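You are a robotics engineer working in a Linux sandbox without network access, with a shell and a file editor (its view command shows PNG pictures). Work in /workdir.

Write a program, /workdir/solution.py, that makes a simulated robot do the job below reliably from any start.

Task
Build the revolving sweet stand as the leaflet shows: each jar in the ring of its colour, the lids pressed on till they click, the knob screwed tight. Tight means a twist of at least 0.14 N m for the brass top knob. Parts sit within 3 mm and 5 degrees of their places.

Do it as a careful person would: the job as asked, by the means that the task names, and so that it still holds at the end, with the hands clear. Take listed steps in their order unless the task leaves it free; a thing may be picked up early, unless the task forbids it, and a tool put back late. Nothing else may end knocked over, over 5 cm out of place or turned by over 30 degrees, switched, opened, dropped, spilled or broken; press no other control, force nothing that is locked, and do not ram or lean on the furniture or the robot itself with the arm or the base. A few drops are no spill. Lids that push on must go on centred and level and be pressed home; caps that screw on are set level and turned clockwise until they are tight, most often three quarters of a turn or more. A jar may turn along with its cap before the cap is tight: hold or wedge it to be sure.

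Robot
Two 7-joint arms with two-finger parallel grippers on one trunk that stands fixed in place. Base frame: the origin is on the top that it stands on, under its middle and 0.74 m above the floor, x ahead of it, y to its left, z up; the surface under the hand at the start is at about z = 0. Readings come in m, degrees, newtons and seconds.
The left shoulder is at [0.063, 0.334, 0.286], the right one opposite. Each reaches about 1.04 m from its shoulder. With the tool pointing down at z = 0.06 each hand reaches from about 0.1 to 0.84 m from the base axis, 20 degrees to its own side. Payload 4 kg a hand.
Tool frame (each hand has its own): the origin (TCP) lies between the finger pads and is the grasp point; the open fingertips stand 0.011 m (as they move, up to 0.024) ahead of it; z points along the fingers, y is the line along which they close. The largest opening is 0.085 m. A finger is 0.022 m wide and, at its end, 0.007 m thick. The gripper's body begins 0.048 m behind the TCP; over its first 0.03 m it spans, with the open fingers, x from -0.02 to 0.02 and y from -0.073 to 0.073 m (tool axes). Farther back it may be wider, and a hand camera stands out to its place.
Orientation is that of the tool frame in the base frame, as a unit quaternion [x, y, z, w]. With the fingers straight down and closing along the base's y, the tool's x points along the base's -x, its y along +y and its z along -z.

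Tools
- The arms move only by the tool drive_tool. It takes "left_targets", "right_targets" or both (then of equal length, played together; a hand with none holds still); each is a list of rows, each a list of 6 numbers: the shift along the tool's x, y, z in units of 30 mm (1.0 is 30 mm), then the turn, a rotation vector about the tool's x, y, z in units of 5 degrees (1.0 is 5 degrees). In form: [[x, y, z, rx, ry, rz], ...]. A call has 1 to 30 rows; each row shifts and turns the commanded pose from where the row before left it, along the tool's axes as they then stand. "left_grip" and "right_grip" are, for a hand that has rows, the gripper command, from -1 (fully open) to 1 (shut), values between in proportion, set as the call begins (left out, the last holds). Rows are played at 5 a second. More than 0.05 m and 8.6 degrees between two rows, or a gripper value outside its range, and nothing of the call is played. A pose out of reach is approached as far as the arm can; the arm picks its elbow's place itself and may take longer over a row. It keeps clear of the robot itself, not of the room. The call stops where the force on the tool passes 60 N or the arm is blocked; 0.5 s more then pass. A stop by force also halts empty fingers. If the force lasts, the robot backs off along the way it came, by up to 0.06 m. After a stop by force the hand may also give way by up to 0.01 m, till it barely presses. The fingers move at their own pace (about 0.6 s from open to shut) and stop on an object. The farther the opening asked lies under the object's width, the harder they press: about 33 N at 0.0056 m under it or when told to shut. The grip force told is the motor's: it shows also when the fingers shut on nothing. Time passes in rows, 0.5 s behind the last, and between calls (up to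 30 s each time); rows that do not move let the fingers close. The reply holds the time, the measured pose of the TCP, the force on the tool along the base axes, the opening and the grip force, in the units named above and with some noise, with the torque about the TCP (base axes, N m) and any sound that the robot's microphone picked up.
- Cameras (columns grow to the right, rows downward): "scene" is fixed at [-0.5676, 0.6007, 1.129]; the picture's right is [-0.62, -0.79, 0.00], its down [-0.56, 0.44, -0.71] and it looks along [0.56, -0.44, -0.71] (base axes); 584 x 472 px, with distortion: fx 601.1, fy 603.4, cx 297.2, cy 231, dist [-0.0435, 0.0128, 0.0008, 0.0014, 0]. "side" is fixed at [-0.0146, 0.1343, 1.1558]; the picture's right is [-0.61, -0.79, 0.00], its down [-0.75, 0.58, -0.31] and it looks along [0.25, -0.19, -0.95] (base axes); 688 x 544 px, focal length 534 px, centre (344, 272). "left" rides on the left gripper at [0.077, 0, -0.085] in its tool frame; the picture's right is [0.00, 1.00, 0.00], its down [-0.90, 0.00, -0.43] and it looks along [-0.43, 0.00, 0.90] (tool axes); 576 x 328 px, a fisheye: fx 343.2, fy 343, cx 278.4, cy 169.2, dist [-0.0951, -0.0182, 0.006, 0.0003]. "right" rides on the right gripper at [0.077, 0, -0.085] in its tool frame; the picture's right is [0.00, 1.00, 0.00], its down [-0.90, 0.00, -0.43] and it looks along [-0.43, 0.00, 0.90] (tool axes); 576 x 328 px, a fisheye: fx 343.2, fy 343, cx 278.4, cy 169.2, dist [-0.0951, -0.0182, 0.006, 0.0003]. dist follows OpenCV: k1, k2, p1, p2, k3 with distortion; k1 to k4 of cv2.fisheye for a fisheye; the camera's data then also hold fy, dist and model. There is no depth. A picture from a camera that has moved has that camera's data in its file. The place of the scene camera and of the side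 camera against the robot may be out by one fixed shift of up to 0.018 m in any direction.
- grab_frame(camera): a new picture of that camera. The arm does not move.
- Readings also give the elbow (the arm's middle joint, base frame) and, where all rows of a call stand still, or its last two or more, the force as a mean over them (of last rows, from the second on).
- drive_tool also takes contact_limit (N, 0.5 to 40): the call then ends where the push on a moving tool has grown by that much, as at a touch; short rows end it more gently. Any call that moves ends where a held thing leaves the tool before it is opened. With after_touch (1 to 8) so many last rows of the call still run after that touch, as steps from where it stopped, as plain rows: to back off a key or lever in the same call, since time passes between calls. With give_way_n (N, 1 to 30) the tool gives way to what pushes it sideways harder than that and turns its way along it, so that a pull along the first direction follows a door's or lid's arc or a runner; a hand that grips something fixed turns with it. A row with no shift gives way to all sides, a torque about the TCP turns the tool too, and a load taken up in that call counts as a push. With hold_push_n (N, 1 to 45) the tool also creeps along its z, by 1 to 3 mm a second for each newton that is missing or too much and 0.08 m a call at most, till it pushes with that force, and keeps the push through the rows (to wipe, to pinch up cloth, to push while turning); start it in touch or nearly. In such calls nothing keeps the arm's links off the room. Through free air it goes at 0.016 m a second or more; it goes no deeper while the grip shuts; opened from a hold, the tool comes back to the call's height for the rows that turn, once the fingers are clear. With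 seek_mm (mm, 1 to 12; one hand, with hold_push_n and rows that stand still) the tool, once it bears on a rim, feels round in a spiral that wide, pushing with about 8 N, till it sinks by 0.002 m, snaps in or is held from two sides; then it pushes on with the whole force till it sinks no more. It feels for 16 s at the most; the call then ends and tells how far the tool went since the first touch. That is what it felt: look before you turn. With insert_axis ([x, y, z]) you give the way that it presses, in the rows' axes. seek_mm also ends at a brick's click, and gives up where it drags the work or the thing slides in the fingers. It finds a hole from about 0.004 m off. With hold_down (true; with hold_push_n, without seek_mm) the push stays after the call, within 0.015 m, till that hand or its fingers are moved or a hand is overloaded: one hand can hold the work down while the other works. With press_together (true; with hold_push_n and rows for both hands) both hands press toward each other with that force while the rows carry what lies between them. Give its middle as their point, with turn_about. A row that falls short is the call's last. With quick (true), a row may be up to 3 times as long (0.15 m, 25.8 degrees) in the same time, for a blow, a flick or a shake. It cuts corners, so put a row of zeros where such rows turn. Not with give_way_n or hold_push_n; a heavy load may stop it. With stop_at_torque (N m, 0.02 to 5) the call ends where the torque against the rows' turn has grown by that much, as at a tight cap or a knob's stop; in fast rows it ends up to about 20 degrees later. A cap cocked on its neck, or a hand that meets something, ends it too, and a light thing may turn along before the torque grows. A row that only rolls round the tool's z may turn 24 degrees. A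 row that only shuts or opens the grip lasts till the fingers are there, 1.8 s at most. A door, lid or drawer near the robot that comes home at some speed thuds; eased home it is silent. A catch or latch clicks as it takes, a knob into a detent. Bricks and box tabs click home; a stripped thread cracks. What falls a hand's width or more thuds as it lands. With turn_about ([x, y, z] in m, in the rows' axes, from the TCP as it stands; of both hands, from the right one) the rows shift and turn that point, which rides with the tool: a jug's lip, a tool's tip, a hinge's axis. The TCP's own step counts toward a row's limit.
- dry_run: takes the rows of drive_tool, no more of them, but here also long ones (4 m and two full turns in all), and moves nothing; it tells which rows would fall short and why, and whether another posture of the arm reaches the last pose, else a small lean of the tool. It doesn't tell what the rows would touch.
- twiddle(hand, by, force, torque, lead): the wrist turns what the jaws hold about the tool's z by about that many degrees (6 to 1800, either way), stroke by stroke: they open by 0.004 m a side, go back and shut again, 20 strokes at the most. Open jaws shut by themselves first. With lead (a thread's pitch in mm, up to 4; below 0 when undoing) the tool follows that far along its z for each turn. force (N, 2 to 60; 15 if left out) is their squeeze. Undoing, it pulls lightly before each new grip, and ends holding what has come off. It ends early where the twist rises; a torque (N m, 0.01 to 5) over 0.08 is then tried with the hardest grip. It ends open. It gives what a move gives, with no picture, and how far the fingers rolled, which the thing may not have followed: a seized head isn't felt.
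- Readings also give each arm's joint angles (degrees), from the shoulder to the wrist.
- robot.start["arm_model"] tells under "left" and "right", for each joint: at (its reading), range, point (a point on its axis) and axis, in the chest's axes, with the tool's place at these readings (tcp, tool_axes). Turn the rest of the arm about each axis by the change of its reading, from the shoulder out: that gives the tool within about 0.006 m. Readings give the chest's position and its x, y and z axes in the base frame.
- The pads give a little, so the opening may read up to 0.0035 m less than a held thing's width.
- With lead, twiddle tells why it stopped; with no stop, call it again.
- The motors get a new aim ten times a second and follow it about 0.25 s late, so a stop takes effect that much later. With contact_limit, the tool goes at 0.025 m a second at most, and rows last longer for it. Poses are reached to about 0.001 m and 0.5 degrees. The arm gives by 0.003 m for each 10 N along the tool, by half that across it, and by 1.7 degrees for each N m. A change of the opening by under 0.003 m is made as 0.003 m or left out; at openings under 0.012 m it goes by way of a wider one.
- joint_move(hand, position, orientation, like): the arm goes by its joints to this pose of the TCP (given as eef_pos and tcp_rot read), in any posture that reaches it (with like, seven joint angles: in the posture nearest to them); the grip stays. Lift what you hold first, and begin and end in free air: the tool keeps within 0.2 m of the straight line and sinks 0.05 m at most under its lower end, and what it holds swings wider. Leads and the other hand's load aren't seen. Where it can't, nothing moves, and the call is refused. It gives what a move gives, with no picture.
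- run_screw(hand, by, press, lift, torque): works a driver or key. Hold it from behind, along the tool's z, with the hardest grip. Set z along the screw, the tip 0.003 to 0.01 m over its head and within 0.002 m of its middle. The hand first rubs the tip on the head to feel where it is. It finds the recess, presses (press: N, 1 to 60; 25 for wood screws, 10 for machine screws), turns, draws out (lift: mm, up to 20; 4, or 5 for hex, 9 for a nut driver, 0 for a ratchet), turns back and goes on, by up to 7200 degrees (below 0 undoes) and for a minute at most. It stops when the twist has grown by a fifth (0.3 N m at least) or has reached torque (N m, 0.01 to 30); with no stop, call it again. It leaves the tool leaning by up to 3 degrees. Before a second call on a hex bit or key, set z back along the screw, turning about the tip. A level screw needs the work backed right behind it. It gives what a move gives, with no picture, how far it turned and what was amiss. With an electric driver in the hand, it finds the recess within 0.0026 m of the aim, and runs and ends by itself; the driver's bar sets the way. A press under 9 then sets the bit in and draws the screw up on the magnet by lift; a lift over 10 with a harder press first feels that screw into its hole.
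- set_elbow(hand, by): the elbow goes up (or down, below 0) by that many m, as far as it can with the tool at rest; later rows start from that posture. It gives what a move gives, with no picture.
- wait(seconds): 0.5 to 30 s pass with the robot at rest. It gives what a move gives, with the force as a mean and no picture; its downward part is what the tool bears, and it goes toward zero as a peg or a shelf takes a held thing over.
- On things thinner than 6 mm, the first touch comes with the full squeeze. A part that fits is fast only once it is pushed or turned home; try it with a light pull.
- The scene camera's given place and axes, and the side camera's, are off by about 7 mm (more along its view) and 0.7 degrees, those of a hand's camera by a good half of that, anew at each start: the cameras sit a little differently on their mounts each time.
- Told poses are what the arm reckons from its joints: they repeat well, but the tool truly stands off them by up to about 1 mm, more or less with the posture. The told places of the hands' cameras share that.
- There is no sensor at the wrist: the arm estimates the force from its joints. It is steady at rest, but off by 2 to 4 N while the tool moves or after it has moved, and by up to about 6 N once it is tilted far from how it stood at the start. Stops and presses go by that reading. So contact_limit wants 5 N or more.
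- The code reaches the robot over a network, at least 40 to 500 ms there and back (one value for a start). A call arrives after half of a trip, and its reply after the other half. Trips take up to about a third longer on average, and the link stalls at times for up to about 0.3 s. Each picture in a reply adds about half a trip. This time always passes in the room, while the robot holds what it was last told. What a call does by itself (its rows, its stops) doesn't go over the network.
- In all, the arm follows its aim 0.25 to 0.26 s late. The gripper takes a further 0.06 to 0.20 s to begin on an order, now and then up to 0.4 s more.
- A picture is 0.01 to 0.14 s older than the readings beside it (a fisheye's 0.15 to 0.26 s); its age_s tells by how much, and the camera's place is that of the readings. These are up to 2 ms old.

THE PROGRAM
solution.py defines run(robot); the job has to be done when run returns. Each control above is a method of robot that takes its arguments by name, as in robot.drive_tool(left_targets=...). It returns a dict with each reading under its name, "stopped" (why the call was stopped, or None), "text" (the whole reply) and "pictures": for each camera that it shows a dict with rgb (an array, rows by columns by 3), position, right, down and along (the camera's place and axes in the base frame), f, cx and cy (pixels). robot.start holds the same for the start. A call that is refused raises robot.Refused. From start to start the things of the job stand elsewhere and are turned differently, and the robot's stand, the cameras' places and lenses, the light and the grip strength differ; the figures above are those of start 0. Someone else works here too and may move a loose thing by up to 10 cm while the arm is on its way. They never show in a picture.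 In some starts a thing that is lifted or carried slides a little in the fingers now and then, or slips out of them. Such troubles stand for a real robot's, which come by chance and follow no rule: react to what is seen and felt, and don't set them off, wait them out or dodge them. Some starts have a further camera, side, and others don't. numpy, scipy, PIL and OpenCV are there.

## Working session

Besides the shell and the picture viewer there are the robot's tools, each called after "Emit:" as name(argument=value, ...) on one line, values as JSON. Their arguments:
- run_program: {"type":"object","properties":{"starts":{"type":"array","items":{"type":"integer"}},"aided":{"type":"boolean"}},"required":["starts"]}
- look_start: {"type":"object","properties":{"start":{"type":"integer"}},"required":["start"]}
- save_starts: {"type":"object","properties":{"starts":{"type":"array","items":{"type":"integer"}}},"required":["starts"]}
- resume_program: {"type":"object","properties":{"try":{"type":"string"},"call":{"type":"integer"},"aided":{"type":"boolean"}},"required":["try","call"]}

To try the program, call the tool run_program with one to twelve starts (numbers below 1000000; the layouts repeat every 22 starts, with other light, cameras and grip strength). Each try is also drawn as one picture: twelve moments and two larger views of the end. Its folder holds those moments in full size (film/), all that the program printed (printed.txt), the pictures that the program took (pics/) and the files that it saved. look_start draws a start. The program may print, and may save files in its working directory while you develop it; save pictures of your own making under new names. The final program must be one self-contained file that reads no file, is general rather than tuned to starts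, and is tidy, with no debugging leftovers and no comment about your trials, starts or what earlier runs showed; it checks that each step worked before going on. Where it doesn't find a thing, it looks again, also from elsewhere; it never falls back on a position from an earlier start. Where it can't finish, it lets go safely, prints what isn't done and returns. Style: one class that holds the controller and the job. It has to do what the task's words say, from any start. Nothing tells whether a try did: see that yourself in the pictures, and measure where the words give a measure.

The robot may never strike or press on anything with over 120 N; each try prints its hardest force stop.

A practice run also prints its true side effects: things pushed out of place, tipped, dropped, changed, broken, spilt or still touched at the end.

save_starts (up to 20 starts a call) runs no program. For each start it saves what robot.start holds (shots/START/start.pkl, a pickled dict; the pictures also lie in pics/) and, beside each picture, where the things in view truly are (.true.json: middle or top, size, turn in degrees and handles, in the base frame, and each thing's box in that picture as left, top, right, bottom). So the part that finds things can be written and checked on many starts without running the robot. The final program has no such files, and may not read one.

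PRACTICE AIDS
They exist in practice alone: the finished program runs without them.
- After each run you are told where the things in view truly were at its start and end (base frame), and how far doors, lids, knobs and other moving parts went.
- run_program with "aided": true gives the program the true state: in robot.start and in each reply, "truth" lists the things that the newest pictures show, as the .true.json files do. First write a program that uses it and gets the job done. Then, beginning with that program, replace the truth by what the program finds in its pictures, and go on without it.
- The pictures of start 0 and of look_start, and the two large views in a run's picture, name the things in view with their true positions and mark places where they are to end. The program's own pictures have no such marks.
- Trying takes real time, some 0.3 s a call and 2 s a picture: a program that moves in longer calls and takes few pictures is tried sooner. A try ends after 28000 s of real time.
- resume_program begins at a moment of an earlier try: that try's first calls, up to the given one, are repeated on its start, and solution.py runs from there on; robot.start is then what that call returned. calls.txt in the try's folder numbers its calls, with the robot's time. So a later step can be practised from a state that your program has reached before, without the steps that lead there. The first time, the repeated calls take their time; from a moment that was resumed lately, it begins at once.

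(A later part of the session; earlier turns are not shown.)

Emit:
run_program(starts=[0,1,2,8,4,5,6,7,11,12,14,21], aided=true)

```text
start 0: the program ran to its end; ended at 683 s after 273 calls; force stops 0; side effects: none; picture: runs/009_start0/film.png
truly, at the start (base frame, m): sweet stand foot middle [0.326, -0.042, 0.091], turned -103.0 degrees; brass thrust washer middle [0.222, 0.337, 0.02], turned -91.0 degrees; sweet stand turntable middle [0.309, 0.164, 0.025], turned -90.0 degrees; red sweet jar middle [0.318, -0.527, 0.041], turned -75.0 degrees; green sweet jar middle [0.175, -0.12, 0.041], turned -162.0 degrees; yellow sweet jar middle [0.371, -0.211, 0.041], turned 153.0 degrees; brown sweet jar middle [0.245, -0.402, 0.041], turned -70.0 degrees; sweet stand sign middle [0.362, 0.467, 0.043], turned 138.0 degrees; sweet jar lid middle [0.242, -0.287, 0.014], turned -40.0 degrees; sweet jar lid middle [0.037, -0.23, 0.014], turned 34.0 degrees; sweet jar lid middle [0.09, -0.442, 0.014], turned 166.0 degrees; sweet jar lid middle [0.369, -0.32, 0.014], turned 76.0 degrees; brass top knob middle [0.172, 0.472, 0.011], turned -44.0 degrees; sweet stand leaflet middle [0.578, -0.096, 0.133], turned -88.0 degrees
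truly, at the end (base frame, m): sweet stand foot middle [0.326, -0.042, 0.091], turned -103.0 degrees; brass thrust washer middle [0.326, -0.042, 0.032], turned -111.0 degrees; sweet stand turntable middle [0.327, -0.042, 0.059], turned -105.0 degrees; red sweet jar middle [0.357, -0.097, 0.08], turned -1.0 degrees; green sweet jar middle [0.382, -0.01, 0.08], turned -134.0 degrees; yellow sweet jar middle [0.295, 0.014, 0.08], turned -141.0 degrees; brown sweet jar middle [0.27, -0.075, 0.08], turned 5.0 degrees; sweet stand sign middle [0.326, -0.042, 0.127], turned 95.0 degrees; sweet jar lid middle [0.357, -0.097, 0.127], turned -25.0 degrees; sweet jar lid middle [0.382, -0.01, 0.127], turned 107.0 degrees; sweet jar lid middle [0.294, 0.014, 0.127], turned -56.0 degrees; sweet jar lid middle [0.27, -0.075, 0.127], turned 134.0 degrees; brass top knob middle [0.326, -0.042, 0.181], turned -134.0 degrees
9 lifted t 628.4 tcp [0.1011, -0.4419, 0.2475] F [2.9, 1.5, 2.1] M [0.0, -0.35, 0.07] op 0.0173 32.3 stop  []
   in hand [ 0.2148 -0.2148  0.2246] tilt 0
   offset [ 0. -0.  0.]
242 down 0.129 z 0.1290 true [0.292 0.012 0.129] 0 t 635.0 tcp [0.2847, 0.0201, 0.1663] F [-2.2, -1.2, 0.5] M [0.12, -0.45, 0.31] op 0.0173 33.4 stop  []
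243 down 0.110 z 0.1142 true [0.293 0.012 0.114] 0 t 637.0 tcp [0.2846, 0.0204, 0.1515] F [-2.1, -0.2, 2.2] M [0.04, -0.36, 0.28] op 0.0173 33.0 stop stopped in row 5 (right hand): the force on the tool changed by as muc []
244 press 15 z 0.1142 true [0.296 0.01  0.114] 2 t 638.6 tcp [0.2883, 0.0176, 0.1515] F [-4.9, 4.3, 12.5] M [-0.03, -0.17, 0.17] op 0.0173 32.5 stop  []
245 press 25 z 0.1122 true [0.304 0.003 0.115] 10 t 640.1 tcp [0.2973, 0.0098, 0.1495] F [-3.8, 1.4, 21.9] M [-0.01, -0.37, 0.24] op 0.0173 32.9 stop  ['heard: snap']
246 press 40 z 0.1112 true [ 0.31  -0.001  0.115] 15 t 641.6 tcp [0.303, 0.0053, 0.1485] F [-14.1, 10.6, 41.4] M [-0.32, -0.5, 0.17] op 0.0173 33.0 stop  []
   END sweet jar lid [0.294 0.014 0.113] 0
== 249 sweet jar lid right tilt 15 head 150 turn 60 cost 0.82
257 gripped t 660.6 tcp [0.3734, -0.3223, 0.0419] F [1.7, 0.1, 1.8] M [0.18, 0.15, -0.09] op 0.0176 32.5 stop  []
259 lifted t 663.3 tcp [0.3735, -0.3231, 0.2014] F [-0.4, -0.5, 1.9] M [0.06, -0.1, -0.07] op 0.0176 32.9 stop  []
   in hand [-0.2125 -0.3053  5.3537] tilt 0
   offset [0. 0. 0.]
262 down 0.129 z 0.1294 true [ 0.271 -0.075  0.13 ] 0 t 667.5 tcp [0.2748, -0.0729, 0.1762] F [-0.1, 0.1, 2.1] M [0.06, -0.27, 0.01] op 0.0173 33.0 stop  []
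263 down 0.110 z 0.1137 true [ 0.271 -0.074  0.114] 0 t 669.5 tcp [0.2752, -0.0721, 0.1605] F [1.4, 1.2, 2.4] M [-0.16, -0.22, 0.14] op 0.0173 33.1 stop stopped in row 5 (right hand): the force on the tool changed by as muc []
264 press 15 z 0.1126 true [ 0.27  -0.074  0.113] 1 t 671.0 tcp [0.274, -0.0726, 0.1594] F [0.8, -0.6, 13.3] M [0.03, -0.11, 0.07] op 0.0173 32.8 stop  []
265 press 25 z 0.1108 true [ 0.27  -0.075  0.111] 1 t 672.5 tcp [0.2734, -0.0728, 0.1576] F [0.6, -0.1, 25.8] M [-0.08, -0.12, 0.13] op 0.0173 32.9 stop  ['heard: snap']
266 press 40 z 0.1034 true [ 0.269 -0.075  0.111] 2 t 674.1 tcp [0.273, -0.0726, 0.1502] F [3.9, 0.5, 32.0] M [-0.09, -0.01, 0.08] op 0.0173 32.3 stop  []
   END sweet jar lid [ 0.27  -0.075  0.113] 0
drive_tool 143 real 1162 sim 296
grab_frame 66 real 194 sim 0
joint_move 58 real 436 sim 174
twiddle 6 real 1244 sim 213
real 3041.167422771454 from 09:51:32

start 1: the program ran to its end; ended at 709 s after 249 calls; force stops 0; side effects: none; picture: runs/009_start1/film.png
truly, at the start (base frame, m): sweet stand foot middle [0.348, -0.05, 0.091], turned 35.0 degrees; brass thrust washer middle [0.243, 0.389, 0.02], turned -92.0 degrees; sweet stand turntable middle [0.389, 0.228, 0.025], turned -86.0 degrees; red sweet jar middle [0.411, -0.388, 0.041], turned -67.0 degrees; green sweet jar middle [0.184, -0.293, 0.041], turned -128.0 degrees; yellow sweet jar middle [0.19, 0.074, 0.041], turned 82.0 degrees; brown sweet jar middle [0.341, -0.211, 0.041], turned -10.0 degrees; sweet stand sign middle [0.193, 0.282, 0.043], turned -143.0 degrees; sweet jar lid middle [0.184, -0.189, 0.014], turned -120.0 degrees; sweet jar lid middle [0.32, -0.4, 0.014], turned -65.0 degrees; sweet jar lid middle [0.122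, -0.016, 0.014], turned 141.0 degrees; sweet jar lid middle [0.273, -0.292, 0.014], turned 83.0 degrees; brass top knob middle [0.347, 0.462, 0.011], turned -115.0 degrees; sweet stand leaflet middle [0.616, 0.056, 0.133], turned -88.0 degrees; peg board middle [0.318, 0.387, 0.023], turned -92.0 degrees
truly, at the end (base frame, m): sweet stand foot middle [0.348, -0.05, 0.091], turned 35.0 degrees; brass thrust washer middle [0.348, -0.05, 0.032], turned -108.0 degrees; sweet stand turntable middle [0.348, -0.05, 0.059], turned -85.0 degrees; red sweet jar middle [0.397, -0.09, 0.08], turned -4.0 degrees; green sweet jar middle [0.389, -0.001, 0.08], turned -97.0 degrees; yellow sweet jar middle [0.299, -0.008, 0.08], turned 71.0 degrees; brown sweet jar middle [0.307, -0.098, 0.08], turned 5.0 degrees; sweet stand sign middle [0.348, -0.05, 0.127], turned -156.0 degrees; sweet jar lid middle [0.397, -0.09, 0.127], turned -87.0 degrees; sweet jar lid middle [0.389, -0.001, 0.127], turned 9.0 degrees; sweet jar lid middle [0.299, -0.008, 0.127], turned -131.0 degrees; sweet jar lid middle [0.307, -0.098, 0.127], turned 101.0 degrees; brass top knob middle [0.348, -0.05, 0.181], turned 172.0 degrees
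0.3071, -0.0026, 0.1524] F [-3.9, 10.7, 39.6] M [0.03, 0.96, -0.18] op 0.0175 31.3 stop  []
   MOVED red sweet jar [ 0.386 -0.1    0.039] [ 0.391 -0.097  0.039] tilt 0
   MOVED brown sweet jar [ 0.296 -0.089  0.039] [ 0.301 -0.094  0.039] tilt 0
   MOVED sweet jar lid [ 0.386 -0.1    0.113] [ 0.391 -0.097  0.113] tilt 0
   MOVED sweet jar lid [ 0.3087 -0.0003  0.114 ] [ 0.305 -0.002  0.113] tilt 0
   END sweet jar lid [ 0.305 -0.002  0.113] 0
== 224 sweet jar lid left tilt 15 head 345 turn 15 cost 0.83
233 gripped t 678.7 tcp [0.268, -0.2905, 0.0417] F [0.7, -1.5, 1.4] M [0.18, 0.14, 0.2] op 0.0175 32.1 stop  []
235 lifted t 682.0 tcp [0.2677, -0.2894, 0.2022] F [2.5, -1.8, 0.9] M [0.07, 0.32, 0.16] op 0.0175 31.4 stop  []
   in hand [ 0.5106 -0.4     0.3537] tilt 0
   offset [-0.7749 -0.6321  0.    ]
238 down 0.129 z 0.1284 true [ 0.3   -0.095  0.128] 0 t 686.8 tcp [0.2947, -0.0949, 0.1698] F [0.6, -0.9, 1.5] M [0.05, 0.24, 0.15] op 0.0175 31.6 stop  []
239 down 0.110 z 0.1143 true [ 0.3   -0.095  0.114] 0 t 689.1 tcp [0.2951, -0.0952, 0.1557] F [-0.6, -1.5, 3.6] M [0.2, 0.08, 0.05] op 0.0175 31.7 stop stopped in row 5 (left hand): the force on the tool changed by as much []
240 press 15 z 0.1128 true [ 0.301 -0.097  0.113] 1 t 691.0 tcp [0.2968, -0.0972, 0.1542] F [-2.8, -1.5, 13.3] M [0.22, -0.05, 0.11] op 0.0175 32.1 stop  []
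241 press 25 z 0.1099 true [ 0.303 -0.1    0.111] 1 t 692.8 tcp [0.2988, -0.0996, 0.1513] F [-2.9, -2.9, 21.0] M [0.09, 0.05, 0.07] op 0.0175 32.1 stop  ['heard: snap']
242 press 40 z 0.1089 true [ 0.305 -0.101  0.111] 2 t 694.6 tcp [0.3009, -0.1013, 0.1503] F [-6.1, -0.5, 39.3] M [0.39, 0.32, 0.27] op 0.0175 31.9 stop  []
   MOVED red sweet jar [ 0.391 -0.097  0.039] [ 0.397 -0.09   0.039] tilt 0
   MOVED green sweet jar [ 0.395 -0.008  0.039] [ 0.389 -0.001  0.039] tilt 0
   MOVED yellow sweet jar [ 0.305 -0.002  0.039] [ 0.299 -0.008  0.039] tilt 0
   MOVED brown sweet jar [ 0.301 -0.094  0.039] [ 0.307 -0.098  0.039] tilt 0
   MOVED sweet jar lid [ 0.391 -0.097  0.113] [ 0.397 -0.09   0.113] tilt 0
   MOVED sweet jar lid [ 0.395 -0.008  0.113] [ 0.389 -0.001  0.113] tilt 0
   MOVED sweet jar lid [ 0.305 -0.002  0.113] [ 0.299 -0.008  0.113] tilt 0
   MOVED sweet jar lid [ 0.3002 -0.0946  0.114 ] [ 0.307 -0.098  0.113] tilt 0
   END sweet jar lid [ 0.307 -0.098  0.113] 0
drive_tool 127 real 1319 sim 313
grab_frame 58 real 205 sim 0
joint_move 58 real 475 sim 191
twiddle 6 real 1152 sim 203
real 3154.1464376449585 from 09:50:53

start 2: the program ran to its end; ended at 670 s after 260 calls; force stops 0; side effects: none; picture: runs/009_start2/film.png
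truly, at the start (base frame, m): sweet stand foot middle [0.263, 0.008, 0.091], turned 78.0 degrees; brass thrust washer middle [0.178, 0.428, 0.02], turned -96.0 degrees; sweet stand turntable middle [0.322, 0.227, 0.025], turned -84.0 degrees; red sweet jar middle [0.393, -0.329, 0.041], turned 70.0 degrees; green sweet jar middle [0.424, -0.137, 0.041], turned 44.0 degrees; yellow sweet jar middle [0.333, -0.169, 0.041], turned -156.0 degrees; brown sweet jar middle [0.28, -0.438, 0.041], turned -141.0 degrees; sweet stand sign middle [0.561, 0.215, 0.043], turned -22.0 degrees; sweet jar lid middle [0.137, 0.222, 0.014], turned 46.0 degrees; sweet jar lid middle [0.222, -0.337, 0.014], turned -37.0 degrees; sweet jar lid middle [0.444, -0.426, 0.014], turned -157.0 degrees; sweet jar lid middle [0.067, -0.136, 0.014], turned 116.0 degrees; brass top knob middle [0.495, 0.325, 0.011], turned 159.0 degrees; sweet stand leaflet middle [0.62, -0.069, 0.133], turned -84.0 degrees
truly, at the end (base frame, m): sweet stand foot middle [0.262, 0.008, 0.091], turned 78.0 degrees; brass thrust washer middle [0.262, 0.007, 0.032], turned -115.0 degrees; sweet stand turntable middle [0.262, 0.007, 0.059], turned -95.0 degrees; red sweet jar middle [0.302, -0.043, 0.08], turned 105.0 degrees; green sweet jar middle [0.311, 0.048, 0.08], turned 65.0 degrees; yellow sweet jar middle [0.221, 0.057, 0.08], turned -136.0 degrees; brown sweet jar middle [0.213, -0.034, 0.08], turned -60.0 degrees; sweet stand sign middle [0.262, 0.007, 0.127], turned -91.0 degrees; sweet jar lid middle [0.302, -0.043, 0.127], turned -172.0 degrees; sweet jar lid middle [0.311, 0.048, 0.127], turned -20.0 degrees; sweet jar lid middle [0.441, -0.34, 0.014], turned -157.0 degrees; sweet jar lid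 middle [0.067, -0.136, 0.014], turned 116.0 degrees; brass top knob middle [0.262, 0.008, 0.181], turned 108.0 degrees; sweet stand leaflet middle [0.62, -0.069, 0.133], turned -84.0 degrees
eet jar lid
== 218 sweet jar lid right tilt 0 head 210 turn 0 cost 0.02
223 gripped t 613.8 tcp [0.4398, -0.3695, 0.0395] F [-0.8, 1.4, 0.9] M [-0.28, 0.1, 0.06] op 0.0179 25.3 stop  []
225 lifted t 616.4 tcp [0.4393, -0.3701, 0.1498] F [0.4, -0.2, -0.3] M [-0.16, 0.03, -0.01] op 0.0175 26.2 stop  []
   in hand [-0.5     0.2    -0.2318] tilt 0
228 down 0.012 z 0.0120 true [ 0.441 -0.34   0.012] 0 t 620.0 tcp [0.4403, -0.3396, 0.0514] F [-0.5, 0.4, 0.6] M [-0.15, -0.14, 0.09] op 0.0175 25.7 stop  []
229 down -0.004 z -0.0002 true [ 0.441 -0.339  0.   ] 0 t 621.9 tcp [0.4405, -0.3395, 0.0392] F [1.2, 0.7, 1.0] M [-0.19, 0.09, 0.13] op 0.0175 25.9 stop stopped in row 4 (right hand): the force on the tool changed by as muc []
   END sweet jar lid [ 0.441 -0.339  0.   ] 0
NO PLAN sweet jar lid
== 232 sweet jar lid right tilt 0 head 285 turn 0 cost 0.01
237 gripped t 637.4 tcp [0.44, -0.3393, 0.0393] F [0.6, 1.1, 1.2] M [-0.17, 0.15, 0.11] op 0.0175 25.8 stop  []
239 lifted t 640.0 tcp [0.4407, -0.3394, 0.1495] F [0.3, 2.0, 0.0] M [-0.31, 0.14, 0.07] op 0.0175 25.6 stop  []
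   in hand [-0.4     0.7    -0.7318] tilt 0
242 down 0.012 z 0.0120 true [ 0.47  -0.371  0.013] 0 t 643.6 tcp [0.4701, -0.3706, 0.0514] F [1.0, 1.3, 1.3] M [-0.27, 0.29, 0.15] op 0.0175 26.0 stop  []
243 down -0.004 z -0.0004 true [ 0.47 -0.37  0.  ] 0 t 645.4 tcp [0.4701, -0.3701, 0.039] F [0.4, 0.7, 1.3] M [-0.15, 0.21, 0.22] op 0.0175 26.0 stop stopped in row 4 (right hand): the force on the tool changed by as muc []
   END sweet jar lid [ 0.47 -0.37  0.  ] 0
NO PLAN sweet jar lid
== 246 sweet jar lid right tilt 0 head 285 turn 0 cost 0.01
251 gripped t 657.2 tcp [0.4699, -0.3703, 0.0397] F [1.2, 0.4, 0.3] M [-0.12, 0.23, 0.24] op 0.0175 25.3 stop  []
253 lifted t 659.9 tcp [0.4689, -0.3698, 0.1501] F [0.7, 0.7, -0.4] M [-0.32, 0.17, 0.1] op 0.0175 26.1 stop  []
   in hand [-1.1     0.2     0.3682] tilt 0
256 down 0.012 z 0.0119 true [ 0.44  -0.34   0.012] 0 t 663.5 tcp [0.44, -0.34, 0.0513] F [1.2, 1.1, 0.4] M [-0.35, 0.18, 0.24] op 0.0175 26.2 stop  []
257 down -0.004 z 0.0001 true [ 0.441 -0.34   0.   ] 0 t 665.4 tcp [0.4402, -0.34, 0.0395] F [-0.3, 1.3, 1.2] M [-0.33, -0.01, 0.09] op 0.0175 25.8 stop stopped in row 4 (right hand): the force on the tool changed by as muc []
   END sweet jar lid [ 0.441 -0.34   0.   ] 0
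TROUBLE take
drive_tool 141 real 1287 sim 331
grab_frame 64 real 198 sim 0
joint_move 49 real 407 sim 165
twiddle 6 real 940 sim 174
real 2839.505500793457 from 09:51:27

start 8: the program ran to its end; ended at 725 s after 252 calls; force stops 0; side effects: none; picture: runs/009_start8/film.png
truly, at the start (base frame, m): sweet stand foot middle [0.21, 0.156, 0.091], turned -54.0 degrees; brass thrust washer middle [0.174, 0.64, 0.02], turned -94.0 degrees; sweet stand turntable middle [0.345, 0.423, 0.025], turned -90.0 degrees; red sweet jar middle [0.371, 0.202, 0.041], turned 116.0 degrees; green sweet jar middle [0.13, -0.2, 0.041], turned -92.0 degrees; yellow sweet jar middle [0.435, 0.06, 0.041], turned 132.0 degrees; brown sweet jar middle [0.394, -0.269, 0.041], turned 26.0 degrees; sweet stand sign middle [0.552, 0.58, 0.043], turned -24.0 degrees; sweet jar lid middle [0.355, -0.165, 0.014], turned -91.0 degrees; sweet jar lid middle [0.319, -0.003, 0.014], turned 54.0 degrees; sweet jar lid middle [0.202, -0.018, 0.014], turned -156.0 degrees; sweet jar lid middle [0.249, -0.205, 0.014], turned -127.0 degrees; brass top knob middle [0.602, 0.412, 0.011], turned 7.0 degrees; sweet stand leaflet middle [0.621, 0.116, 0.133], turned -83.0 degrees
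truly, at the end (base frame, m): sweet stand foot middle [0.21, 0.156, 0.091], turned -54.0 degrees; sweet stand turntable middle [0.211, 0.156, 0.059], turned -111.0 degrees; red sweet jar middle [0.235, 0.098, 0.08], turned 80.0 degrees; green sweet jar middle [0.269, 0.181, 0.08], turned -39.0 degrees; yellow sweet jar middle [0.186, 0.214, 0.08], turned 178.0 degrees; brown sweet jar middle [0.153, 0.131, 0.08], turned 109.0 degrees; sweet stand sign middle [0.211, 0.157, 0.127], turned -126.0 degrees; sweet jar lid middle [0.235, 0.098, 0.127], turned -47.0 degrees; sweet jar lid middle [0.269, 0.181, 0.127], turned 71.0 degrees; sweet jar lid middle [0.186, 0.214, 0.127], turned -137.0 degrees; sweet jar lid middle [0.153, 0.131, 0.127], turned -130.0 degrees; brass top knob middle [0.21, 0.156, 0.181], turned -50.0 degrees
291 true [0.184 0.213 0.129] 0 t 669.5 tcp [0.1834, 0.2129, 0.1685] F [1.6, -1.8, 3.7] M [0.13, 0.36, -0.08] op 0.0176 32.8 stop  []
221 down 0.110 z 0.1140 true [0.183 0.213 0.114] 1 t 671.7 tcp [0.1825, 0.2131, 0.1534] F [-0.3, 0.9, 3.4] M [-0.34, 0.08, -0.2] op 0.0176 32.9 stop stopped in row 5 (right hand): the force on the tool changed by as muc []
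222 press 15 z 0.1129 true [0.183 0.214 0.113] 0 t 673.3 tcp [0.1828, 0.2145, 0.1523] F [-1.6, -0.1, 13.5] M [-0.32, 0.0, -0.25] op 0.0176 33.0 stop  []
223 press 25 z 0.1094 true [0.183 0.215 0.112] 1 t 674.9 tcp [0.1831, 0.2152, 0.1488] F [-1.1, -2.4, 24.1] M [-0.49, 0.27, -0.31] op 0.0172 32.5 stop  ['heard: snap']
224 press 40 z 0.1095 true [0.184 0.216 0.111] 1 t 676.5 tcp [0.1841, 0.2163, 0.1489] F [-0.8, -5.6, 38.5] M [-0.6, 0.38, -0.31] op 0.0176 33.0 stop  []
   MOVED green sweet jar [0.266 0.184 0.039] [0.269 0.181 0.039] tilt 0
   MOVED yellow sweet jar [0.18  0.214 0.039] [0.185 0.213 0.039] tilt 0
   MOVED sweet jar lid [0.266 0.184 0.113] [0.269 0.181 0.113] tilt 0
   END sweet jar lid [0.185 0.213 0.113] 0
== 227 sweet jar lid left tilt 15 head 60 turn 0 cost 0.82
236 gripped t 700.0 tcp [0.2467, -0.2092, 0.042] F [0.8, 3.5, 0.9] M [-0.36, 0.09, -0.16] op 0.0176 32.3 stop  []
238 lifted t 702.9 tcp [0.2469, -0.2096, 0.2017] F [1.0, 1.9, 0.5] M [-0.29, 0.4, -0.28] op 0.0176 32.5 stop  []
   in hand [-0.2947 -0.0875 -0.0463] tilt 0
   offset [0.4443 2.9669 0.    ]
241 down 0.129 z 0.1293 true [0.152 0.133 0.129] 0 t 707.4 tcp [0.1498, 0.1282, 0.1707] F [1.9, 1.3, 1.5] M [-0.17, 0.42, -0.16] op 0.0176 32.5 stop  []
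242 down 0.110 z 0.1143 true [0.152 0.132 0.114] 1 t 709.3 tcp [0.1502, 0.1271, 0.1557] F [1.7, -0.1, 4.1] M [-0.05, 0.35, 0.03] op 0.0176 32.5 stop stopped in row 5 (left hand): the force on the tool changed by as much []
243 press 15 z 0.1133 true [0.152 0.132 0.113] 1 t 710.9 tcp [0.1498, 0.1276, 0.1547] F [-0.8, -1.8, 15.7] M [-0.03, 0.36, 0.0] op 0.0176 32.2 stop  []
244 press 25 z 0.1100 true [0.152 0.132 0.113] 1 t 712.5 tcp [0.1497, 0.1276, 0.1514] F [-3.6, -2.9, 21.2] M [-0.16, 0.38, -0.1] op 0.0176 32.5 stop  []
245 press 40 z 0.1085 true [0.151 0.131 0.111] 1 t 714.1 tcp [0.1496, 0.1269, 0.1499] F [-7.6, -2.9, 38.2] M [-0.27, 0.55, -0.04] op 0.0176 32.9 stop  ['heard: snap']
   END sweet jar lid [0.153 0.131 0.113] 0
drive_tool 140 real 1732 sim 365
grab_frame 61 real 182 sim 0
joint_move 45 real 422 sim 166
twiddle 6 real 1110 sim 192
real 3450.2273712158203 from 09:52:12

start 4: the program ran to its end; ended at 598 s after 257 calls; force stops 0; side effects: none; picture: runs/009_start4/film.png
truly, at the start (base frame, m): sweet stand foot middle [0.256, 0.07, 0.091], turned 85.0 degrees; brass thrust washer middle [0.13, 0.505, 0.02], turned -109.0 degrees; sweet stand turntable middle [0.259, 0.288, 0.025], turned -93.0 degrees; red sweet jar middle [0.256, -0.088, 0.041], turned 94.0 degrees; green sweet jar middle [0.084, -0.152, 0.041], turned 43.0 degrees; yellow sweet jar middle [0.4, -0.093, 0.041], turned -55.0 degrees; brown sweet jar middle [0.399, -0.296, 0.041], turned 18.0 degrees; sweet stand sign middle [0.448, 0.306, 0.043], turned -120.0 degrees; sweet jar lid middle [0.092, 0.07, 0.014], turned 147.0 degrees; sweet jar lid middle [0.181, -0.216, 0.014], turned 135.0 degrees; sweet jar lid middle [0.285, -0.2, 0.014], turned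 121.0 degrees; sweet jar lid middle [0.174, -0.358, 0.014], turned 109.0 degrees; brass top knob middle [0.055, 0.226, 0.011], turned -151.0 degrees; sweet stand leaflet middle [0.574, 0.014, 0.133], turned -89.0 degrees
truly, at the end (base frame, m): sweet stand foot middle [0.256, 0.069, 0.091], turned 85.0 degrees; sweet stand turntable middle [0.255, 0.069, 0.059], turned 30.0 degrees; red sweet jar middle [0.272, 0.132, 0.08], turned 110.0 degrees; green sweet jar middle [0.194, 0.086, 0.08], turned 134.0 degrees; yellow sweet jar middle [0.238, 0.008, 0.08], turned -73.0 degrees; brown sweet jar middle [0.317, 0.053, 0.08], turned 80.0 degrees; sweet stand sign middle [0.255, 0.069, 0.127], turned -166.0 degrees; sweet jar lid middle [0.272, 0.132, 0.127], turned 137.0 degrees; sweet jar lid middle [0.194, 0.086, 0.127], turned 151.0 degrees; sweet jar lid middle [0.238, 0.008, 0.127], turned 117.0 degrees; sweet jar lid middle [0.317, 0.053, 0.127], turned 96.0 degrees; brass top knob middle [0.256, 0.069, 0.181], turned 143.0 degrees
 lifted t 546.7 tcp [0.285, -0.1999, 0.2001] F [-0.7, -1.3, -1.9] M [0.25, -0.29, -0.02] op 0.0173 20.7 stop  []
   in hand [-0.6     0.8     0.3682] tilt 0
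   offset [-1.4947 -0.1258  0.    ]
226 down 0.129 z 0.1287 true [0.239 0.005 0.128] 0 t 550.2 tcp [0.2384, 0.0059, 0.1681] F [1.5, -0.6, 1.9] M [-0.17, 0.08, 0.11] op 0.0173 21.1 stop  []
227 down 0.110 z 0.1141 true [0.239 0.005 0.114] 1 t 552.1 tcp [0.2381, 0.0054, 0.1535] F [0.7, 0.1, 1.8] M [0.04, 0.05, 0.01] op 0.0173 20.8 stop stopped in row 5 (left hand): the force on the tool changed by as much []
228 press 15 z 0.1127 true [0.239 0.004 0.112] 2 t 553.6 tcp [0.2388, 0.0044, 0.1521] F [0.6, 2.1, 14.9] M [-0.12, -0.28, 0.14] op 0.0173 20.6 stop  []
229 press 25 z 0.1092 true [0.24  0.004 0.111] 2 t 555.1 tcp [0.2395, 0.0045, 0.1486] F [0.5, 4.4, 24.1] M [0.31, -0.26, 0.26] op 0.0173 20.4 stop  ['heard: snap']
230 press 40 z 0.1089 true [0.241 0.003 0.111] 2 t 556.5 tcp [0.2406, 0.0038, 0.1483] F [-0.4, 6.2, 38.9] M [0.26, -0.33, 0.09] op 0.0173 20.9 stop  []
   MOVED sweet jar lid [0.2375 0.0059 0.114 ] [0.241 0.008 0.113] tilt 0
   END sweet jar lid [0.241 0.008 0.113] 0
== 233 sweet jar lid left tilt 15 head 225 turn -15 cost 1.03
241 gripped t 575.5 tcp [0.1778, -0.3541, 0.0413] F [-1.2, -0.9, 0.7] M [0.17, -0.17, 0.04] op 0.0179 20.9 stop  []
243 lifted t 577.9 tcp [0.178, -0.3545, 0.2009] F [-0.1, 0.1, -1.5] M [-0.01, -0.1, -0.12] op 0.0179 20.7 stop  []
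   in hand [ 0.2875  0.4947 -0.3463] tilt 1
   offset [-1.4055  0.5239  0.    ]
246 down 0.129 z 0.1296 true [0.318 0.056 0.13 ] 1 t 582.4 tcp [0.3228, 0.0583, 0.171] F [-0.1, -0.5, 1.4] M [0.03, -0.02, 0.17] op 0.0179 19.9 stop  []
247 down 0.110 z 0.1131 true [0.319 0.055 0.114] 0 t 584.1 tcp [0.3234, 0.0582, 0.1545] F [-0.5, -0.3, 5.8] M [0.13, -0.04, 0.08] op 0.0179 20.4 stop  []
248 press 15 z 0.1122 true [0.319 0.055 0.113] 1 t 585.5 tcp [0.3242, 0.0576, 0.1536] F [-0.1, 0.1, 13.7] M [-0.04, 0.03, 0.26] op 0.0179 20.5 stop  []
249 press 25 z 0.1081 true [0.319 0.054 0.111] 2 t 587.0 tcp [0.3238, 0.0563, 0.1495] F [2.4, 1.6, 23.1] M [0.49, -0.01, -0.16] op 0.0179 20.0 stop  ['heard: snap']
250 press 40 z 0.1078 true [0.319 0.052 0.111] 2 t 588.5 tcp [0.3237, 0.055, 0.1492] F [2.4, 3.3, 39.1] M [0.53, -0.05, -0.05] op 0.0179 20.7 stop  []
   END sweet jar lid [0.317 0.053 0.113] 0
drive_tool 134 real 1102 sim 252
grab_frame 62 real 170 sim 0
joint_move 55 real 401 sim 152
twiddle 6 real 1085 sim 192
real 2761.342505455017 from 09:51:22

start 5: the program ran to its end; ended at 419 s after 120 calls; force stops 0; side effects: none; picture: runs/009_start5/film.png
truly, at the start (base frame, m): sweet stand foot middle [0.601, 0.096, 0.091], turned 59.0 degrees; brass thrust washer middle [0.21, -0.065, 0.02], turned 0.0 degrees; sweet stand turntable middle [0.366, 0.036, 0.025], turned -1.0 degrees; red sweet jar middle [0.502, -0.158, 0.041], turned -99.0 degrees; green sweet jar middle [0.876, -0.149, 0.041], turned 133.0 degrees; yellow sweet jar middle [0.77, 0.07, 0.041], turned -79.0 degrees; brown sweet jar middle [0.644, -0.099, 0.041], turned 129.0 degrees; sweet stand sign middle [0.219, 0.244, 0.043], turned 45.0 degrees; sweet jar lid middle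 [0.391, -0.154, 0.014], turned 33.0 degrees; sweet jar lid middle [0.665, -0.189, 0.014], turned -161.0 degrees; sweet jar lid middle [0.761, -0.132, 0.014], turned 132.0 degrees; sweet jar lid middle [0.849, 0.271, 0.014], turned -34.0 degrees; brass top knob middle [0.135, -0.072, 0.011], turned 10.0 degrees; sweet stand leaflet middle [0.533, 0.338, 0.133], turned 0.0 degrees; peg board middle [0.21, 0.01, 0.023], turned 0.0 degrees
truly, at the end (base frame, m): sweet stand foot middle [0.601, 0.097, 0.091], turned 59.0 degrees; brass thrust washer middle [0.601, 0.096, 0.032], turned 55.0 degrees; sweet stand turntable middle [0.601, 0.097, 0.059], turned -17.0 degrees; red sweet jar middle [0.659, 0.127, 0.08], turned -84.0 degrees; green sweet jar middle [0.876, -0.149, 0.041], turned 133.0 degrees; yellow sweet jar middle [0.77, 0.07, 0.041], turned -79.0 degrees; brown sweet jar middle [0.644, -0.099, 0.041], turned 129.0 degrees; sweet stand sign middle [0.601, 0.097, 0.127], turned 15.0 degrees; sweet jar lid middle [0.391, -0.154, 0.014], turned 33.0 degrees; sweet jar lid middle [0.665, -0.189, 0.014], turned -161.0 degrees; sweet jar lid middle [0.761, -0.132, 0.014], turned 132.0 degrees; sweet jar lid middle [0.849, 0.271, 0.014], turned -34.0 degrees; brass top knob middle [0.601, 0.097, 0.181], turned 66.0 degrees
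 'strokes: 3']
   yaws (66.0, 59.0) 65.0 59.0 None
90 twiddle z 0.1733 true [0.601 0.097 0.173] 0 t 302.3 tcp [0.6004, 0.0967, 0.2002] F [-0.2, 0.1, 1.5] M [0.02, 0.08, -0.12] op 0.0417 0.2 stop  ['fingers rolled: 360.0', 'strokes: 3']
   yaws (65.0, 59.0) 63.0 59.0 None
91 twiddle z 0.1724 true [0.601 0.097 0.171] 0 t 334.1 tcp [0.6006, 0.097, 0.1993] F [2.3, -0.1, 3.0] M [-0.03, 0.32, -0.22] op 0.0417 0.1 stop  ['fingers rolled: 360.0', 'strokes: 3']
   yaws (63.0, 59.0) 61.0 59.0 None
92 twiddle z 0.1716 true [0.601 0.097 0.17 ] 0 t 373.6 tcp [0.6007, 0.0975, 0.1985] F [-1.2, 0.7, 2.9] M [-0.21, -0.27, -0.13] op 0.0411 0.1 stop the twist at the wrist rose to the torque asked for ['fingers rolled: 322.0', 'strokes: 4']
   yaws (61.0, 59.0) 66.0 59.0 the twist at the wrist rose to the torque asked for
94 final z 0.1666 true [0.601 0.097 0.17 ] 0 t 378.8 tcp [0.6011, 0.0958, 0.1935] F [0.9, 0.9, 1.2] M [-0.1, -0.01, -0.24] op 0.0276 26.6 stop stopped in row 13 (left hand): the torque grew by the amount asked; th []
   yaws 66.0 59.0
95 final z 0.1657 true [0.601 0.097 0.17 ] 0 t 380.4 tcp [0.6009, 0.096, 0.1926] F [0.2, 0.4, 1.8] M [0.07, -0.1, -0.18] op 0.0276 26.6 stop stopped in row 5 (left hand): the torque grew by the amount asked; the []
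   yaws 66.0 59.0
   END brass top knob [0.601 0.097 0.17 ] 0
== 98 red sweet jar left tilt -15 head 45 turn 15 cost 1.29
103 gripped t 391.8 tcp [0.5031, -0.1573, 0.0599] F [-0.2, 1.2, 1.2] M [-0.2, -0.27, -0.13] op 0.0525 26.6 stop  []
105 lifted t 394.8 tcp [0.5032, -0.1565, 0.2705] F [0.3, 0.8, -0.4] M [-0.08, -0.17, -0.24] op 0.0525 26.7 stop  []
   in hand [-0.6365  0.2975  0.3491] tilt 0
   offset [-0.  0.  0.]
108 down 0.060 z 0.0597 true [0.659 0.127 0.059] 0 t 400.1 tcp [0.6584, 0.1284, 0.1195] F [2.4, -0.4, 0.7] M [0.13, 0.13, -0.17] op 0.0525 27.1 stop  []
109 down 0.036 z 0.0390 true [0.659 0.127 0.039] 0 t 402.2 tcp [0.6587, 0.1278, 0.0988] F [0.6, 1.3, 3.5] M [-0.23, -0.03, -0.17] op 0.0525 26.5 stop stopped in row 5 (left hand): the force on the tool changed by as much []
   END red sweet jar [0.659 0.127 0.039] 0
== 112 green sweet jar right tilt -45 head 150 turn 0 cost 1.97
refused it found no way there; nothing moved
refused it found no way there; nothing moved
refused it found no way there; nothing moved
TROUBLE the right arm finds no free way
drive_tool 54 real 676 sim 139
grab_frame 28 real 81 sim 0
joint_move 29 real 236 sim 91
twiddle 6 real 1009 sim 189
real 2006.5307581424713 from 09:51:24

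start 6: the program ran to its end; ended at 458 s after 147 calls; force stops 0; side effects: none; picture: runs/009_start6/film.png
truly, at the start (base frame, m): sweet stand foot middle [0.307, -0.195, 0.091], turned -89.0 degrees; brass thrust washer middle [0.148, 0.212, 0.02], turned -76.0 degrees; sweet stand turntable middle [0.277, 0.013, 0.025], turned -101.0 degrees; red sweet jar middle [0.152, -0.233, 0.041], turned -174.0 degrees; green sweet jar middle [0.306, -0.631, 0.041], turned -107.0 degrees; yellow sweet jar middle [0.458, -0.234, 0.041], turned 138.0 degrees; brown sweet jar middle [0.461, -0.352, 0.041], turned 99.0 degrees; sweet stand sign middle [0.306, 0.283, 0.053], turned 87.0 degrees; sweet jar lid middle [0.076, -0.578, 0.014], turned 33.0 degrees; sweet jar lid middle [0.232, -0.409, 0.014], turned 121.0 degrees; sweet jar lid middle [0.218, -0.521, 0.014], turned -93.0 degrees; sweet jar lid middle [0.572, -0.418, 0.014], turned 62.0 degrees; brass top knob middle [0.475, 0.176, 0.011], turned 139.0 degrees; sweet stand leaflet middle [0.638, -0.134, 0.133], turned -91.0 degrees
truly, at the end (base frame, m): sweet stand foot middle [0.308, -0.194, 0.091], turned -89.0 degrees; brass thrust washer middle [0.308, -0.194, 0.032], turned -127.0 degrees; sweet stand turntable middle [0.307, -0.194, 0.059], turned -127.0 degrees; red sweet jar middle [0.316, -0.256, 0.08], turned 66.0 degrees; green sweet jar middle [0.37, -0.185, 0.08], turned -32.0 degrees; yellow sweet jar middle [0.299, -0.129, 0.08], turned -162.0 degrees; brown sweet jar middle [0.461, -0.352, 0.041], turned 99.0 degrees; sweet stand sign middle [0.308, -0.194, 0.127], turned 39.0 degrees; sweet jar lid middle [0.076, -0.578, 0.014], turned 33.0 degrees; sweet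 jar lid middle [0.232, -0.409, 0.014], turned 121.0 degrees; sweet jar lid middle [0.218, -0.521, 0.014], turned -93.0 degrees; sweet jar lid middle [0.572, -0.418, 0.014], turned 62.0 degrees; brass top knob middle [0.308, -0.194, 0.181], turned 99.0 degrees
2] F [-1.4, 1.3, -3.0] M [-0.24, -0.41, 0.3] op 0.0525 21.4 stop  []
   in hand [0.3569 0.1727 0.1546] tilt 0
   offset [-0.6615  2.4109  0.    ]
108 down 0.060 z 0.0595 true [ 0.315 -0.256  0.059] 0 t 396.1 tcp [0.3167, -0.2584, 0.1198] F [-0.1, -0.4, 1.1] M [-0.06, -0.24, 0.19] op 0.0525 22.1 stop  []
109 down 0.036 z 0.0393 true [ 0.315 -0.256  0.039] 0 t 398.3 tcp [0.3173, -0.2586, 0.0996] F [0.2, 0.5, 3.1] M [-0.19, -0.28, 0.12] op 0.0525 21.9 stop stopped in row 5 (right hand): the force on the tool changed by as muc []
   END red sweet jar [ 0.316 -0.257  0.038] 1
== 112 green sweet jar right tilt 15 head 120 turn 75 cost 0.53
118 gripped t 412.3 tcp [0.3073, -0.6327, 0.0603] F [-0.9, 0.5, 0.6] M [-0.18, -0.25, 0.07] op 0.0528 21.6 stop  []
120 lifted t 414.6 tcp [0.3067, -0.6322, 0.1949] F [-0.6, -0.2, -0.4] M [-0.1, -0.19, 0.03] op 0.0528 21.9 stop  []
   in hand [ 0.0704 -0.1295  0.5491] tilt 1
   offset [-2.0859 -1.378   0.    ]
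123 down 0.060 z 0.0601 true [ 0.367 -0.187  0.06 ] 0 t 419.7 tcp [0.369, -0.1865, 0.1199] F [-1.7, 0.8, -1.6] M [-0.11, -0.31, 0.28] op 0.0528 21.4 stop  []
124 down 0.036 z 0.0396 true [ 0.37  -0.186  0.039] 0 t 421.9 tcp [0.371, -0.1859, 0.0994] F [-0.6, 0.6, 0.5] M [0.06, -0.22, 0.18] op 0.0528 21.7 stop stopped in row 6 (right hand): the force on the tool changed by as muc []
   END green sweet jar [ 0.371 -0.187  0.038] 1
== 127 yellow sweet jar right tilt 15 head 195 turn 60 cost 0.66
132 gripped t 432.7 tcp [0.459, -0.2337, 0.0596] F [-1.3, -1.2, 0.9] M [0.04, -0.48, 0.14] op 0.0521 21.2 stop  []
134 lifted t 435.6 tcp [0.4594, -0.2331, 0.2711] F [-1.9, 0.5, -2.1] M [-0.07, -0.26, 0.09] op 0.0521 22.1 stop  []
   in hand [-0.1295 -0.2296  0.0491] tilt 0
   offset [-2.1702  1.241   0.    ]
137 down 0.060 z 0.0596 true [ 0.298 -0.128  0.06 ] 0 t 440.8 tcp [0.2983, -0.1273, 0.1194] F [-0.3, 0.6, -0.1] M [-0.07, -0.1, 0.22] op 0.0521 21.6 stop  []
138 down 0.036 z 0.0386 true [ 0.298 -0.129  0.039] 0 t 443.0 tcp [0.299, -0.1282, 0.0984] F [-0.7, -0.3, 0.7] M [-0.14, -0.28, 0.09] op 0.0521 21.3 stop stopped in row 5 (right hand): the force on the tool changed by as muc []
   END yellow sweet jar [ 0.299 -0.129  0.039] 0
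== 141 brown sweet jar left tilt -45 head 165 turn 0 cost 1.01
refused it found no way there; nothing moved
TROUBLE the left arm finds no free way
drive_tool 74 real 871 sim 182
grab_frame 36 real 107 sim 0
joint_move 30 real 225 sim 84
twiddle 6 real 1105 sim 192
real 2312.2093143463135 from 09:52:05

start 7: the program ran to its end; ended at 104 s after 47 calls; force stops 0; side effects: none; picture: runs/009_start7/film.png
truly, at the start (base frame, m): sweet stand foot middle [0.46, 0.192, 0.091], turned 104.0 degrees; brass thrust washer middle [0.888, 0.185, 0.02], turned -160.0 degrees; sweet stand turntable middle [0.687, -0.045, 0.025], turned 177.0 degrees; red sweet jar middle [0.429, -0.01, 0.041], turned -162.0 degrees; green sweet jar middle [0.073, -0.094, 0.041], turned -63.0 degrees; yellow sweet jar middle [0.103, 0.093, 0.041], turned -45.0 degrees; brown sweet jar middle [0.23, -0.289, 0.041], turned 28.0 degrees; sweet stand sign middle [0.861, -0.187, 0.043], turned -63.0 degrees; sweet jar lid middle [0.272, -0.163, 0.014], turned -9.0 degrees; sweet jar lid middle [0.246, -0.024, 0.014], turned 16.0 degrees; sweet jar lid middle [0.236, 0.057, 0.014], turned 169.0 degrees; sweet jar lid middle [0.475, -0.097, 0.014], turned -171.0 degrees; brass top knob middle [0.627, 0.104, 0.011], turned 61.0 degrees; sweet stand leaflet middle [0.537, -0.321, 0.133], turned -178.0 degrees
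truly, at the end (base frame, m): sweet stand foot middle [0.46, 0.192, 0.091], turned 104.0 degrees; brass thrust washer middle [0.46, 0.193, 0.032], turned 176.0 degrees; sweet stand turntable middle [0.687, -0.045, 0.025], turned 177.0 degrees; red sweet jar middle [0.429, -0.01, 0.041], turned -162.0 degrees; green sweet jar middle [0.073, -0.094, 0.041], turned -63.0 degrees; yellow sweet jar middle [0.103, 0.093, 0.041], turned -45.0 degrees; brown sweet jar middle [0.23, -0.289, 0.041], turned 28.0 degrees; sweet stand sign middle [0.861, -0.187, 0.043], turned -63.0 degrees; sweet jar lid middle [0.272, -0.163, 0.014], turned -9.0 degrees; sweet jar lid middle [0.246, -0.024, 0.014], turned 16.0 degrees; sweet jar lid middle [0.236, 0.057, 0.014], turned 169.0 degrees; sweet jar lid middle [0.475, -0.097, 0.014], turned -171.0 degrees; brass top knob middle [0.627, 0.104, 0.011], turned 61.0 degrees
OFFSET 0.001
13 things
== 19 brass thrust washer left tilt 40 head 315 turn -30 cost 4.12
26 gripped t 44.0 tcp [0.882, 0.1906, 0.0394] F [-0.2, 1.2, 1.8] M [-0.21, 0.2, 0.0] op 0.0312 33.0 stop  []
28 lifted t 47.3 tcp [0.8826, 0.1912, 0.2196] F [-0.5, 0.9, 0.4] M [-0.13, 0.07, 0.02] op 0.0312 33.4 stop  []
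   in hand [-0.4027  0.0726  2.1057] tilt 1
   offset [-0.7477 -0.664   0.    ]
31 down 0.155 z 0.1692 true [0.459 0.191 0.17 ] 8 t 52.5 tcp [0.4571, 0.1986, 0.191] F [2.7, 1.4, -1.0] M [-0.39, 0.41, -0.44] op 0.0305 33.2 stop stopped in row 8 (left hand): the force on the tool changed by as much []
32 seek z 0.0890 true [0.46  0.192 0.09 ] 8 t 65.1 tcp [0.4576, 0.1995, 0.1108] F [2.4, 1.2, 2.2] M [-0.17, 0.16, -0.1] op 0.0305 32.8 stop  []
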